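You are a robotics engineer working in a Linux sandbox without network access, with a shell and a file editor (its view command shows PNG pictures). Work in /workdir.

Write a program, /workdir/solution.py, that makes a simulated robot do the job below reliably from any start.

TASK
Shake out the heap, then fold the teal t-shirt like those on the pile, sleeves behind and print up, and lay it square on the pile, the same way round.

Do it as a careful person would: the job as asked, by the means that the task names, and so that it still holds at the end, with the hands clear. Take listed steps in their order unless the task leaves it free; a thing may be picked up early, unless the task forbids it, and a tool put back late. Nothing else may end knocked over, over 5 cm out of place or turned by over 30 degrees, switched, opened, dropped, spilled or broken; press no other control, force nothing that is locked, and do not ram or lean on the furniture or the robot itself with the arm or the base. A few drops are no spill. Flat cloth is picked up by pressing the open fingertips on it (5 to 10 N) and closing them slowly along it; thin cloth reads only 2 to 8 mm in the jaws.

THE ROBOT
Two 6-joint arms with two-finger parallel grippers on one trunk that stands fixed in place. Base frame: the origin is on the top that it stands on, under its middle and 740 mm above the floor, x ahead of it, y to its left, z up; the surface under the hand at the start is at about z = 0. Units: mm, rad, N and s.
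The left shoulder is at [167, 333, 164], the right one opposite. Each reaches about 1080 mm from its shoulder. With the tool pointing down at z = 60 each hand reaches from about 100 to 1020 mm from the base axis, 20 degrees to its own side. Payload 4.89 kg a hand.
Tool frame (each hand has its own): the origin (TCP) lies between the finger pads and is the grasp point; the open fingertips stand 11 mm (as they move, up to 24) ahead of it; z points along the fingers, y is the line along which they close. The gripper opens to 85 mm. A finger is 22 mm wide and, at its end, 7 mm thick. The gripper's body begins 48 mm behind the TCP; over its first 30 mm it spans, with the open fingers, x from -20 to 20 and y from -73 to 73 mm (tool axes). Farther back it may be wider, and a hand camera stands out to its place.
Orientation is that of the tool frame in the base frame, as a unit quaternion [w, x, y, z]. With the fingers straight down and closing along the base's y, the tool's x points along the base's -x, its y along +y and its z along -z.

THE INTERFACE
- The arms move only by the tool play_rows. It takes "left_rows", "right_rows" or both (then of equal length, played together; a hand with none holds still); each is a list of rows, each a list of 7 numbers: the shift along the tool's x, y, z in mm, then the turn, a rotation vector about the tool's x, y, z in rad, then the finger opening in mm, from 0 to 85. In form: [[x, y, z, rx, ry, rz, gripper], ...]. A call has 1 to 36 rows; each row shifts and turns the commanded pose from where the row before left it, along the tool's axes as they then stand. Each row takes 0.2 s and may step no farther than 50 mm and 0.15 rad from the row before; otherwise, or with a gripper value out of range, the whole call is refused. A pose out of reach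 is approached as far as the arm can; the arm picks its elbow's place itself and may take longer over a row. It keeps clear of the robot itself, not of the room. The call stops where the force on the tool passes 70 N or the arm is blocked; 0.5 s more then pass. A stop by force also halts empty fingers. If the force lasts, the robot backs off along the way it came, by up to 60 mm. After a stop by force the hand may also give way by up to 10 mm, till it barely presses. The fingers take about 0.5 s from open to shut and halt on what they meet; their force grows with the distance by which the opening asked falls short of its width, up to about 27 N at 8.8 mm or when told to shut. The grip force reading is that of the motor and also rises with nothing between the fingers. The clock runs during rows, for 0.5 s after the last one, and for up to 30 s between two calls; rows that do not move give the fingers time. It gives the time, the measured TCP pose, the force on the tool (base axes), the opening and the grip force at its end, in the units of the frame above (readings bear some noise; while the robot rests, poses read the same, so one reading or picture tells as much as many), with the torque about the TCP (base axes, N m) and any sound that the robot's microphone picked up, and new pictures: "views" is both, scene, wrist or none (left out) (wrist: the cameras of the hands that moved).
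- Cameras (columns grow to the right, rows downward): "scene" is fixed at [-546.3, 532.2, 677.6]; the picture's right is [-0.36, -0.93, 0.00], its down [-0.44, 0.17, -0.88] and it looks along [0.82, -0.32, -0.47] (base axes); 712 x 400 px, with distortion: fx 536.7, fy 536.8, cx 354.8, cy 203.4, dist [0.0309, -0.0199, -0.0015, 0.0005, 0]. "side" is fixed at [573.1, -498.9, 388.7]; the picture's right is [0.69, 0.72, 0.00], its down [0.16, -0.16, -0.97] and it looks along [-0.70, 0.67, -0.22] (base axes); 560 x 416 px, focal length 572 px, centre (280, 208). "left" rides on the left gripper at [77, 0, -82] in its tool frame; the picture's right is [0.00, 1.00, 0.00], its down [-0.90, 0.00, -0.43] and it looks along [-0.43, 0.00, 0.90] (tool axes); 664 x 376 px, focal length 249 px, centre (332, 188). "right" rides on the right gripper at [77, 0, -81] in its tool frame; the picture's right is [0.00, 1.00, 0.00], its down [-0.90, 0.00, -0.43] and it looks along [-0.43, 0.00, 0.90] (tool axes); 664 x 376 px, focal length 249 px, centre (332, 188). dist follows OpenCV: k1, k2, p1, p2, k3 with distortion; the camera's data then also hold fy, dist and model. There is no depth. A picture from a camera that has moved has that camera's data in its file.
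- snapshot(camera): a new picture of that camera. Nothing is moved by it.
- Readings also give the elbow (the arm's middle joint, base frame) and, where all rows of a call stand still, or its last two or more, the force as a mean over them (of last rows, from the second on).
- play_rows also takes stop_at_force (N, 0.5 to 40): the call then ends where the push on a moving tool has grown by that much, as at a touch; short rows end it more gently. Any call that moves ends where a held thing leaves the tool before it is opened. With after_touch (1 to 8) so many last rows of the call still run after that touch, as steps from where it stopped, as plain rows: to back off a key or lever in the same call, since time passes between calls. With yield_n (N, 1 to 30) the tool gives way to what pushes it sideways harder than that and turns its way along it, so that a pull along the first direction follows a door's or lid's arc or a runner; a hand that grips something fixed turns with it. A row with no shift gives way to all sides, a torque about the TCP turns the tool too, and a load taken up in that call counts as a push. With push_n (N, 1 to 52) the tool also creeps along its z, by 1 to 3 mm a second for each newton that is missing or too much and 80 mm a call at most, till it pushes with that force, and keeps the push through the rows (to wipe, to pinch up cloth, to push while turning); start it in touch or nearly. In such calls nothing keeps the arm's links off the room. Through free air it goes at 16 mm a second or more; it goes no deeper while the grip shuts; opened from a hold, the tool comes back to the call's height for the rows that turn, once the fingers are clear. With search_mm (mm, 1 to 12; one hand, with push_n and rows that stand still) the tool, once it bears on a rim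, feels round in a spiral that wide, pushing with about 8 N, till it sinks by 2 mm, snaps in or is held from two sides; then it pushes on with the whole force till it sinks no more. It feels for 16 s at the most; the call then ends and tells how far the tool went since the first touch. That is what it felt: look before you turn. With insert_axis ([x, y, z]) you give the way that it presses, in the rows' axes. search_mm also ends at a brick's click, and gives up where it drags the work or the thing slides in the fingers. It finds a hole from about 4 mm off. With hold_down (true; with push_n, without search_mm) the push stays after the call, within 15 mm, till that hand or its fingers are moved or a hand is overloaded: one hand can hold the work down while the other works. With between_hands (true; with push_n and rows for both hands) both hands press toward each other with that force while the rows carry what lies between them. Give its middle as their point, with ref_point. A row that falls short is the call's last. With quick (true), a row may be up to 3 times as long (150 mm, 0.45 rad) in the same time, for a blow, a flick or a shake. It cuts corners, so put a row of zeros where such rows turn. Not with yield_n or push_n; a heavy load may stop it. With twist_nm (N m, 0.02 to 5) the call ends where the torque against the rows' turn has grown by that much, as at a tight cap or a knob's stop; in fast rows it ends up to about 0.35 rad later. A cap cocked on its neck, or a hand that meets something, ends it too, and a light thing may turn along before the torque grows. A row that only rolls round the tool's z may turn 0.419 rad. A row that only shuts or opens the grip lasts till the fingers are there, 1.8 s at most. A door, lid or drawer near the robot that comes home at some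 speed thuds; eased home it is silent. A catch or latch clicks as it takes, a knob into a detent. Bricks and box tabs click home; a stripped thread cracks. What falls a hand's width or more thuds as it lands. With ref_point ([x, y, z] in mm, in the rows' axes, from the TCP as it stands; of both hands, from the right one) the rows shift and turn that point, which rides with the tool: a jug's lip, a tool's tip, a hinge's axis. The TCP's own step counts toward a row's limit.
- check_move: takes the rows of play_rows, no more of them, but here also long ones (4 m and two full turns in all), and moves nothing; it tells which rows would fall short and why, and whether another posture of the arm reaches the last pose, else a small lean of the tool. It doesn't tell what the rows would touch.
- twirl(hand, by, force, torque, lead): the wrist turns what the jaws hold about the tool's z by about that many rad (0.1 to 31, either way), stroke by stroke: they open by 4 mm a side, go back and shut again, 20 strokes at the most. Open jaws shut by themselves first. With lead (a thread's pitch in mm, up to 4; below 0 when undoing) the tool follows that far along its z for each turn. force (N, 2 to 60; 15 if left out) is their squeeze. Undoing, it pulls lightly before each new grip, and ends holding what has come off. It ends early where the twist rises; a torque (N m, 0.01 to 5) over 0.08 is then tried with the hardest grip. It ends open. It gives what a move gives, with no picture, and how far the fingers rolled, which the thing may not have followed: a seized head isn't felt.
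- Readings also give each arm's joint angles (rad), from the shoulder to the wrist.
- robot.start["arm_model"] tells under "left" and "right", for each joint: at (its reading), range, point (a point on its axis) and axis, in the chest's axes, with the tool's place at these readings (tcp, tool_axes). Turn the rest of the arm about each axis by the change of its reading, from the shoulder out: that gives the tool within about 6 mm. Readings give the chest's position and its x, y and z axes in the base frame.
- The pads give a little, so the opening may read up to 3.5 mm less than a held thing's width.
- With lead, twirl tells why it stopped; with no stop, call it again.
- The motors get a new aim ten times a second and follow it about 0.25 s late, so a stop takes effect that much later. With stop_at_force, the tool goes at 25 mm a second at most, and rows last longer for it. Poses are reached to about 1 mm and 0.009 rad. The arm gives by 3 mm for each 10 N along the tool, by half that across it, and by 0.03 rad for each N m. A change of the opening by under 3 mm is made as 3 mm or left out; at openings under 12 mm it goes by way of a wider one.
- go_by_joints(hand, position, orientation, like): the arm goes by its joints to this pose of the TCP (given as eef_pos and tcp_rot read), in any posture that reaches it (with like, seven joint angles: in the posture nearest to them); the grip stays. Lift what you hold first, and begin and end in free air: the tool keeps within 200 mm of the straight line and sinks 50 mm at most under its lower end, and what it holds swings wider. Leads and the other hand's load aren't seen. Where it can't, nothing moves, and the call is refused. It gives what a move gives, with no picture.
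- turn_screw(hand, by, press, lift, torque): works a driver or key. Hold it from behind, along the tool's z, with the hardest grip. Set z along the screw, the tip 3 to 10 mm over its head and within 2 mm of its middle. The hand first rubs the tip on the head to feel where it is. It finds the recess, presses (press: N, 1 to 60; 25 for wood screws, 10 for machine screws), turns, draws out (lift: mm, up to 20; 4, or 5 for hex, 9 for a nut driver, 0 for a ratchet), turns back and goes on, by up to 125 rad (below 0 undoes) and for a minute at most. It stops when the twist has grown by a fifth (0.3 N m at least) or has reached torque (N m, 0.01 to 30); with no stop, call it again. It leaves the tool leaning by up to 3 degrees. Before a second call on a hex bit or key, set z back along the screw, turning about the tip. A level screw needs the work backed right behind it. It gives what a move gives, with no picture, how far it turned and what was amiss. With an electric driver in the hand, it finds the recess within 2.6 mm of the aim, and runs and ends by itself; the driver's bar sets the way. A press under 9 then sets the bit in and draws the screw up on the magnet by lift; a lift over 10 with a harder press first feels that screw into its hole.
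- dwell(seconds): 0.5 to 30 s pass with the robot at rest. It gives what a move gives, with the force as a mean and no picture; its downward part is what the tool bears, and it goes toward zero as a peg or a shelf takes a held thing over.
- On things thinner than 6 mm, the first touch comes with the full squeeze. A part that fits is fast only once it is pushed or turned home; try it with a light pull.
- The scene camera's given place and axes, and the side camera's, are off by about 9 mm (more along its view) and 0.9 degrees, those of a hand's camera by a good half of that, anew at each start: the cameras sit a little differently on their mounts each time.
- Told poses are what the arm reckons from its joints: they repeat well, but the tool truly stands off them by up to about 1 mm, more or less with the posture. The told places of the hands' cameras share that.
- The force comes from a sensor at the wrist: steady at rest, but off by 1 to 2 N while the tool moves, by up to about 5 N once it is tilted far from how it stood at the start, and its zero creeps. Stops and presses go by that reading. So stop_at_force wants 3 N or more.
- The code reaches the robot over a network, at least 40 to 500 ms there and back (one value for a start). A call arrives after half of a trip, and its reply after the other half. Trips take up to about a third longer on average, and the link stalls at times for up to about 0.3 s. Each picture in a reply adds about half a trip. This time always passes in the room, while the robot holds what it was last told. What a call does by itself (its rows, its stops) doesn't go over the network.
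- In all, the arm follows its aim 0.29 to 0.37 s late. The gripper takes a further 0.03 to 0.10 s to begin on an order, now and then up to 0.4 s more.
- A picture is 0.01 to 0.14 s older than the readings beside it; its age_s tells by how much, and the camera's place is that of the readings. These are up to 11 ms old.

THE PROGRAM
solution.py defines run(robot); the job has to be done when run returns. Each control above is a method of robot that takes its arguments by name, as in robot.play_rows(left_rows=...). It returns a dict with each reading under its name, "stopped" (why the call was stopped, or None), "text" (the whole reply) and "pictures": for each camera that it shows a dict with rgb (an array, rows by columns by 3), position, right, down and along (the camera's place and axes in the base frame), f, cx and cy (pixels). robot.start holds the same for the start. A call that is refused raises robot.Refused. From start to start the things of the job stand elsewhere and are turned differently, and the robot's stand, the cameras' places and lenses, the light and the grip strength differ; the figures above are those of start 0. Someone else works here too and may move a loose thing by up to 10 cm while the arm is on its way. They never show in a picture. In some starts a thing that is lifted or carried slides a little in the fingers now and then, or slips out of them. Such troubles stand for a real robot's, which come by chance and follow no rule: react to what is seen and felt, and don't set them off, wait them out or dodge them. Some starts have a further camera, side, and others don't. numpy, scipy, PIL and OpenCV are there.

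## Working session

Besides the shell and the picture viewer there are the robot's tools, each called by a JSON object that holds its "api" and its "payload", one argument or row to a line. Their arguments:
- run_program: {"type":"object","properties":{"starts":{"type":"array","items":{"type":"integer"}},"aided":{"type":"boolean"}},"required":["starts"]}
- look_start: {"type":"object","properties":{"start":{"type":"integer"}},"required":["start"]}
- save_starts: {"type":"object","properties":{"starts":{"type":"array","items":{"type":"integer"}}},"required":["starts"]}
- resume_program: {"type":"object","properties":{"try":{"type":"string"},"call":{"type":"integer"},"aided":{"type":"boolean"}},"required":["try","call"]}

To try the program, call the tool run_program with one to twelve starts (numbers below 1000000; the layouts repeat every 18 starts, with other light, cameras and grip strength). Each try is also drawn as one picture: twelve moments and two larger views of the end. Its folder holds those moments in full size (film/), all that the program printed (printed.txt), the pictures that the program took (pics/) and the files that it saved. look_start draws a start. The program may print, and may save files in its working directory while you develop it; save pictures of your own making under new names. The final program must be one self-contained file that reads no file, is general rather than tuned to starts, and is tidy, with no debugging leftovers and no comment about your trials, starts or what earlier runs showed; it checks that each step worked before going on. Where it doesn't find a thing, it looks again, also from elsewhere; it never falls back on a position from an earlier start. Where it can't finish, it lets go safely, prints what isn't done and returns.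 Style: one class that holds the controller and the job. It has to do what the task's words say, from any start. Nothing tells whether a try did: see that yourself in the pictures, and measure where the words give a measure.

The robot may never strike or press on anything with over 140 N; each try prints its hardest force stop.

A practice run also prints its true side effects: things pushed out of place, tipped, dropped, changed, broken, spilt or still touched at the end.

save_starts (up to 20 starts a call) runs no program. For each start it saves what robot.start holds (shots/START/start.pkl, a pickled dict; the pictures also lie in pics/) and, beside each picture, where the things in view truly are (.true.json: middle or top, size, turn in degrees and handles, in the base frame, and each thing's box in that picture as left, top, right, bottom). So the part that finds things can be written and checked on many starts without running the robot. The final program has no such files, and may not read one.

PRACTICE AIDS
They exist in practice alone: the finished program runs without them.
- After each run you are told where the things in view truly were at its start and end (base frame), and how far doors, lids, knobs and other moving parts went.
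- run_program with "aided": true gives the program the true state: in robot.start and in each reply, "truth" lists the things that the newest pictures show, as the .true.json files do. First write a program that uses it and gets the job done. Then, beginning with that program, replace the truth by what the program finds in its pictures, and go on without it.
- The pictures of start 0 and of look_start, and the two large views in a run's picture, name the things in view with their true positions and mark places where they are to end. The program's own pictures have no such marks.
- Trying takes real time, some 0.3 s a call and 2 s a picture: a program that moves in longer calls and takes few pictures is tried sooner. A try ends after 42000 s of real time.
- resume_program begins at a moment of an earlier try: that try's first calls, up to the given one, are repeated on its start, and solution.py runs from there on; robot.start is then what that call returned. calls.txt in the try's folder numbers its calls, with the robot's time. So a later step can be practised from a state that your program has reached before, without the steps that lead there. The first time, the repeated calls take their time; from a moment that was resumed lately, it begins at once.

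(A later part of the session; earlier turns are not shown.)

```bash
cd /workdir; for d in runs/026_start*; do echo == $d $(grep '^#' $d/log.txt | tail -1 | cut -c1-24); grep -E '^(LEAN|placing rise [0-9]{2}|END|block|TROUBLE|EXTRA [12])' $d/log.txt | cut -c1-230; done; python3 dev/ends.py 026
```

```text
== runs/026_start108 #466 t=815.4 w=8541 l:[
TROUBLE stopped in row 5 (left hand): the held thing left the tool; the commanded pose is now the measured one
TROUBLE the fingers hold no cloth
TROUBLE the fingers hold no cloth
block 235.3 200.0 1.0 [[-15.3, 42.6], [-17.8, -38.1], [87.6, 49.5], [130.6, 70.2]] [15.2, 11.7] 34.0
block 235.3 200.0 1.0 [[-15.3, 42.6], [-17.8, -38.1], [87.6, 49.5], [130.6, 70.2]] [15.2, 11.7] 34.0
LEAN -5
placing rise 25.0 printed 1.11 fill 0.99 ext [-113.0, 120.0, -103.0, 108.0] mark [-66.2, -0.1] turn 3.2
END a top 98.0 corners [[-108.5, -100.2], [115.7, -92.4], [108.2, 109.4], [-116.4, 88.9]] [70.0, 64.0, 69.0, 79.0] hem [[117.8, 68.6], [120.1, -56.7]] neck [109.8, 5.6] 67.0
== runs/026_start109 #156 t=272.3 w=4346 l:[
EXTRA 20
block 230.3 205.7 1.0 [[-3.0, 76.0], [-2.7, -42.7], [103.3, 53.0], [130.1, 0.5]] [12.2, 15.8] 40.0
block 230.3 205.7 1.0 [[-3.0, 76.0], [-2.7, -42.7], [103.3, 53.0], [130.1, 0.5]] [12.2, 15.8] 40.0
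LEAN 30
placing rise 23.9 printed 0.97 fill 0.96 ext [-127.0, 115.0, -111.0, 111.0] mark [-57.4, 3.5] turn -0.0
END a top 96.0 corners [[-120.0, -95.0], [101.0, -97.0], [90.0, 106.0], [-119.0, 92.0]] [92.0, 79.0, 77.0, 82.0] hem [[89.0, 82.0], [84.0, -77.0]] neck [104.0, 5.0] 64.0
== runs/026_start110 #245 t=484.4 w=6232 l:[
EXTRA 10
block 234.4 203.7 1.0 [[-15.0, 42.9], [-16.7, -45.0], [96.9, 38.5], [108.7, -4.0]] [11.7, 6.4] 35.0
block 234.4 203.7 1.0 [[-15.0, 42.9], [-16.7, -45.0], [96.9, 38.5], [108.7, -4.0]] [11.7, 6.4] 35.0
LEAN -15
placing rise 24.4 printed 1.09 fill 0.98 ext [-112.0, 124.0, -104.0, 108.0] mark [-57.6, 3.8] turn 1.4
END a top 95.0 corners [[113.5, -101.3], [117.1, 110.3], [-103.8, 98.8], [-111.8, -95.3]] [75.0, 68.0, 75.0, 80.0] hem [[122.8, 70.7], [122.4, -57.8]] neck [116.7, 2.3] 68.0
== runs/026_start111 #401 t=627.9 w=6717 l:[
block 232.4 205.6 1.0 [[-22.1, 30.5], [-12.1, -37.1], [78.5, 44.9], [89.2, -30.3]] [18.1, 1.3] 36.0
TROUBLE a fold has come out askew
TROUBLE the fingers hold no cloth
TROUBLE the fingers hold no cloth
TROUBLE the fingers hold no cloth
TROUBLE something lies under the fingers
TROUBLE something lies under the fingers
block 239.3 211.3 1.0 [[-17.3, 64.5], [7.3, -69.0], [92.0, 32.6], [103.1, -36.8]] [11.8, -1.6] 37.0
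block 239.3 211.3 1.0 [[-17.3, 64.5], [7.3, -69.0], [92.0, 32.6], [103.1, -36.8]] [11.8, -1.6] 37.0
LEAN -20
placing rise 22.3 printed 1.13 fill 0.97 ext [-112.0, 129.0, -120.0, 111.0] mark [-58.3, -1.6] turn -2.6
END a top 90.0 corners [[113.1, -109.6], [120.7, 114.5], [-106.0, 93.9], [-112.3, -94.8]] [62.0, 60.0, 78.0, 77.0] hem [[133.3, 73.8], [120.7, -82.3]] neck [119.9, -11.2] 68.0
== runs/026_start112 #176 t=322.2 w=4848 l:[
EXTRA 20
block 230.5 201.3 1.0 [[-3.5, 56.5], [-1.5, -31.6], [107.3, 12.2], [95.9, -7.8]] [7.9, 1.3] 44.0
block 230.5 201.3 1.0 [[-3.5, 56.5], [-1.5, -31.6], [107.3, 12.2], [95.9, -7.8]] [7.9, 1.3] 44.0
LEAN 30
placing rise 24.6 printed 1.03 fill 0.99 ext [-117.0, 119.0, -103.0, 110.0] mark [-54.5, 4.9] turn 3.7
END a top 102.0 corners [[-109.2, -98.2], [109.1, -95.3], [104.2, 106.8], [-106.7, 99.4]] [86.0, 68.0, 71.0, 89.0] hem [[89.7, 67.8], [91.8, -59.3]] neck [118.1, 15.5] 60.0
== runs/026_start113 #180 t=344.4 w=4915 l:[
EXTRA 10
block 239.2 207.4 1.0 [[-15.9, 48.8], [-0.1, -61.1], [99.5, 48.6], [142.5, -5.3]] [18.1, 5.5] 37.0
block 239.2 207.4 1.0 [[-15.9, 48.8], [-0.1, -61.1], [99.5, 48.6], [142.5, -5.3]] [18.1, 5.5] 37.0
LEAN 25
placing rise 25.6 printed 0.92 fill 0.98 ext [-118.0, 114.0, -105.0, 113.0] mark [-70.3, 3.0] turn -1.1
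END a top 99.0 corners [[-117.3, -97.9], [98.7, -98.0], [89.8, 112.2], [-113.6, 95.1]] [81.0, 91.0, 79.0, 80.0] hem [[105.7, 54.9], [100.2, -73.1]] neck [106.8, 10.8] 76.0
== runs/026_start114 #283 t=490.1 w=6069 l:[
TROUBLE the fingers hold no cloth
block 232.0 202.6 1.0 [[-13.4, 46.2], [-1.2, -87.9], [92.4, 57.8], [107.4, -45.8]] [11.9, -1.8] 45.0
block 232.0 202.6 1.0 [[-13.4, 46.2], [-1.2, -87.9], [92.4, 57.8], [107.4, -45.8]] [11.9, -1.8] 45.0
LEAN 30
placing rise 26.0 printed 1.00 fill 0.94 ext [-123.0, 113.0, -107.0, 104.0] mark [-59.6, 0.0] turn -1.6
END a top 108.0 corners [[97.5, -96.1], [83.0, 101.4], [-113.3, 97.1], [-117.6, -91.9]] [70.0, 64.0, 88.0, 81.0] hem [[92.6, 47.0], [70.8, -88.3]] neck [96.6, -0.8] 65.0
== runs/026_start118 #562 t=815.6 w=8395 l:[
TROUBLE stopped in row 4 (left hand): the held thing left the tool; the commanded pose is now the measured one
block 231.2 203.1 1.0 [[-7.0, 18.5], [-12.1, -24.1], [96.0, 57.3], [120.2, -8.1]] [21.0, 4.7] 37.0
block 231.2 203.1 1.0 [[-7.0, 18.5], [-12.1, -24.1], [96.0, 57.3], [120.2, -8.1]] [21.0, 4.7] 37.0
LEAN 30
TROUBLE the shirt lies out of reach
block 231.3 203.6 1.0 [[-7.0, 18.5], [-12.1, -24.1], [96.0, 57.3], [120.2, -8.1]] [21.0, 4.7] 37.0
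LEAN 30
TROUBLE the shirt lies out of reach
block 231.5 202.8 1.0 [[-7.0, 18.5], [-12.1, -24.1], [96.0, 57.3], [120.2, -8.1]] [21.0, 4.7] 37.0
LEAN 30
TROUBLE the shirt lies out of reach
block 231.2 203.2 1.0 [[-7.0, 18.5], [-12.1, -24.1], [96.0, 57.3], [120.2, -8.1]] [21.0, 4.7] 37.0
TROUBLE the shirt lies out of reach
block 233.6 194.7 1.0 [[-8.4, 40.2], [-3.8, -34.9], [85.0, 39.7], [101.0, -28.3]] [10.5, 0.6] 39.0
block 233.6 194.7 1.0 [[-8.4, 40.2], [-3.8, -34.9], [85.0, 39.7], [101.0, -28.3]] [10.5, 0.6] 39.0
LEAN 30
TROUBLE the shirt lies out of reach
block 234.0 194.8 1.0 [[-8.4, 40.2], [-3.8, -34.9], [85.0, 39.7], [101.0, -28.3]] [10.5, 0.6] 39.0
LEAN 30
TROUBLE the shirt lies out of reach
block 233.7 195.1 1.0 [[-8.4, 40.2], [-3.8, -34.9], [85.0, 39.7], [101.0, -28.3]] [10.5, 0.6] 39.0
LEAN 30
placing rise 23.9 printed 1.01 fill 0.95 ext [-117.0, 124.0, -107.0, 110.0] mark [-57.0, -4.8] turn -0.6
END a top 92.0 corners [[119.2, -93.8], [95.5, 111.1], [-115.1, 80.5], [-112.0, -97.4]] [75.0, 76.0, 77.0, 84.0] hem [[109.8, 56.2], [110.7, -64.7]] neck [117.4, 9.3] 67.0
== runs/026_start120 #150 t=334.2 w=4532 l:[
block 234.3 204.4 1.0 [[-14.5, 30.1], [1.4, -47.8], [90.7, 33.3], [108.0, -49.5]] [10.3, -0.8] 39.0
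block 234.3 204.4 1.0 [[-14.5, 30.1], [1.4, -47.8], [90.7, 33.3], [108.0, -49.5]] [10.3, -0.8] 39.0
LEAN 20
placing rise 23.5 printed 1.07 fill 0.98 ext [-117.0, 117.0, -111.0, 101.0] mark [-66.0, 0.9] turn 0.7
END a top 92.0 corners [[-116.0, -96.0], [100.0, -107.0], [92.0, 98.0], [-119.0, 89.0]] [86.0, 77.0, 71.0, 78.0] hem [[103.0, 46.0], [110.0, -48.0]] neck [111.0, -1.0] 66.0
== runs/026_start122 #199 t=383.4 w=5099 l:[
block 230.2 202.4 1.0 [[4.0, 36.6], [-3.7, -34.4], [100.4, 37.0], [106.3, -17.7]] [7.5, 1.4] 37.0
block 230.2 202.4 1.0 [[4.0, 36.6], [-3.7, -34.4], [100.4, 37.0], [106.3, -17.7]] [7.5, 1.4] 37.0
LEAN -20
placing rise 25.5 printed 1.06 fill 0.97 ext [-109.0, 127.0, -109.0, 102.0] mark [-50.3, 2.1] turn -3.3
END a top 98.0 corners [[117.7, -102.3], [124.8, 82.0], [-98.9, 102.7], [-112.1, -97.4]] [85.0, 82.0, 76.0, 77.0] hem [[118.9, 59.4], [114.3, -60.8]] neck [119.9, -10.9] 64.0
== runs/026_start123 #165 t=327.9 w=4753 l:[
EXTRA 20
block 234.9 201.4 1.0 [[-10.1, 22.6], [11.5, -60.0], [100.1, 2.3], [133.3, -2.1]] [18.4, -0.9] 41.0
block 234.9 201.4 1.0 [[-10.1, 22.6], [11.5, -60.0], [100.1, 2.3], [133.3, -2.1]] [18.4, -0.9] 41.0
LEAN -5
placing rise 27.8 printed 1.05 fill 0.97 ext [-109.0, 117.0, -102.0, 108.0] mark [-50.9, 12.8] turn 2.3
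END a top 106.0 corners [[-105.5, -98.4], [105.9, -98.2], [93.4, 110.5], [-107.2, 100.9]] [77.0, 83.0, 85.0, 78.0] hem [[117.0, 58.9], [103.6, -66.3]] neck [111.2, 13.8] 65.0
== runs/026_start124 #342 t=672.6 w=7396 l:[
TROUBLE the fingers hold no cloth
TROUBLE the fingers hold no cloth
TROUBLE stopped in row 14 (left hand): the arm was blocked (forearm on something outside); the commanded pose is now the measured one
block 234.7 203.0 1.0 [[-15.3, 44.0], [-10.9, -50.8], [92.5, 47.6], [133.2, 31.1]] [9.9, 5.1] 36.0
block 234.7 203.0 1.0 [[-15.3, 44.0], [-10.9, -50.8], [92.5, 47.6], [133.2, 31.1]] [9.9, 5.1] 36.0
LEAN 30
placing rise 23.4 printed 1.05 fill 0.94 ext [-121.0, 115.0, -107.0, 123.0] mark [-60.6, 4.8] turn 1.6
TROUBLE the shirt doesn't lie square on the pile
placing rise 24.4 printed 1.05 fill 0.93 ext [-121.0, 115.0, -107.0, 123.0] mark [-60.4, 4.9] turn 1.9
block 236.5 197.4 1.0 [[-15.8, 29.3], [-11.6, -44.9], [99.2, 61.5], [114.9, -35.1]] [15.2, 3.5] 34.0
block 236.5 197.4 1.0 [[-15.8, 29.3], [-11.6, -44.9], [99.2, 61.5], [114.9, -35.1]] [15.2, 3.5] 34.0
LEAN 30
placing rise 26.6 printed 1.02 fill 0.98 ext [-122.0, 112.0, -97.0, 110.0] mark [-74.0, 3.6] turn 1.8
END a top 98.0 corners [[-114.8, -98.0], [90.7, -92.0], [91.5, 99.2], [-120.9, 94.3]] [79.0, 87.0, 69.0, 81.0] hem [[109.7, 60.9], [101.3, -50.1]] neck [96.6, 16.4] 70.0
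```

```bash
cd /workdir; ls; ls dev tmp | head -100; wc -l dev/*.py
```

```text
dev
dev_011
dev_015
dev_020
dev_021
dev_022
dev_023
dev_024
dev_025
pics
runs
shots
solution.py
start0
tmp
dev:
a_arm.py
b_see.py
base.py
build.sh
c_shirt.py
close.py
core.py
d_job.py
dev.py
e1.py
e2.py
e3.py
e4.py
e5.py
e6.py
e7.py
ends.py
fake.py
final.sh
flaps.py
hems.py
hooks.py
kin.py
looks.py
mont.py
sh.py
snap.py
spans.py
stages.py
unf.py
viz.py
x1.py
x2.py
x3.py
x4.py
z_run.py

tmp:
a.png
atsite.py
b.png
blk.py
cal.pkl
cal.py
cal2.py
cal3.py
calerr.py
cent.py
clut.py
clut2.py
clut3.py
clut4.py
cm.py
cm2.py
cmP.pkl
d1.txt
d2.txt
drag.py
dry.py
dry2.py
dry3.py
e1.py
e2.py
e25.py
e26.py
e27.py
e3.py
ed.py
flap2.py
hmap.py
layouts.pkl
lean.py
lean2.py
m.png
m0.png
m1.png
m2.png
mark.py
masks.pkl
match.py
matches.pkl
mk_views.py
mount.pkl
neck.py
o1
o1.txt
o2
o2.txt
p1.py
pol.py
resite.py
sites.py
solution_011.py
start1
t1.py
t104.py
t2.py
t3.py
t96.py
   474 dev/a_arm.py
   325 dev/b_see.py
   131 dev/base.py
   182 dev/c_shirt.py
     9 dev/close.py
   371 dev/core.py
   428 dev/d_job.py
    92 dev/dev.py
    12 dev/e1.py
    13 dev/e2.py
    31 dev/e3.py
    78 dev/e4.py
    28 dev/e5.py
   107 dev/e6.py
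    15 dev/e7.py
    20 dev/ends.py
    30 dev/fake.py
    22 dev/flaps.py
    14 dev/hems.py
    21 dev/hooks.py
    33 dev/kin.py
    43 dev/looks.py
    13 dev/mont.py
    23 dev/sh.py
    11 dev/snap.py
    17 dev/spans.py
    31 dev/stages.py
    21 dev/unf.py
    26 dev/viz.py
    16 dev/x1.py
    10 dev/x2.py
    15 dev/x3.py
    29 dev/x4.py
     7 dev/z_run.py
  2698 total
```

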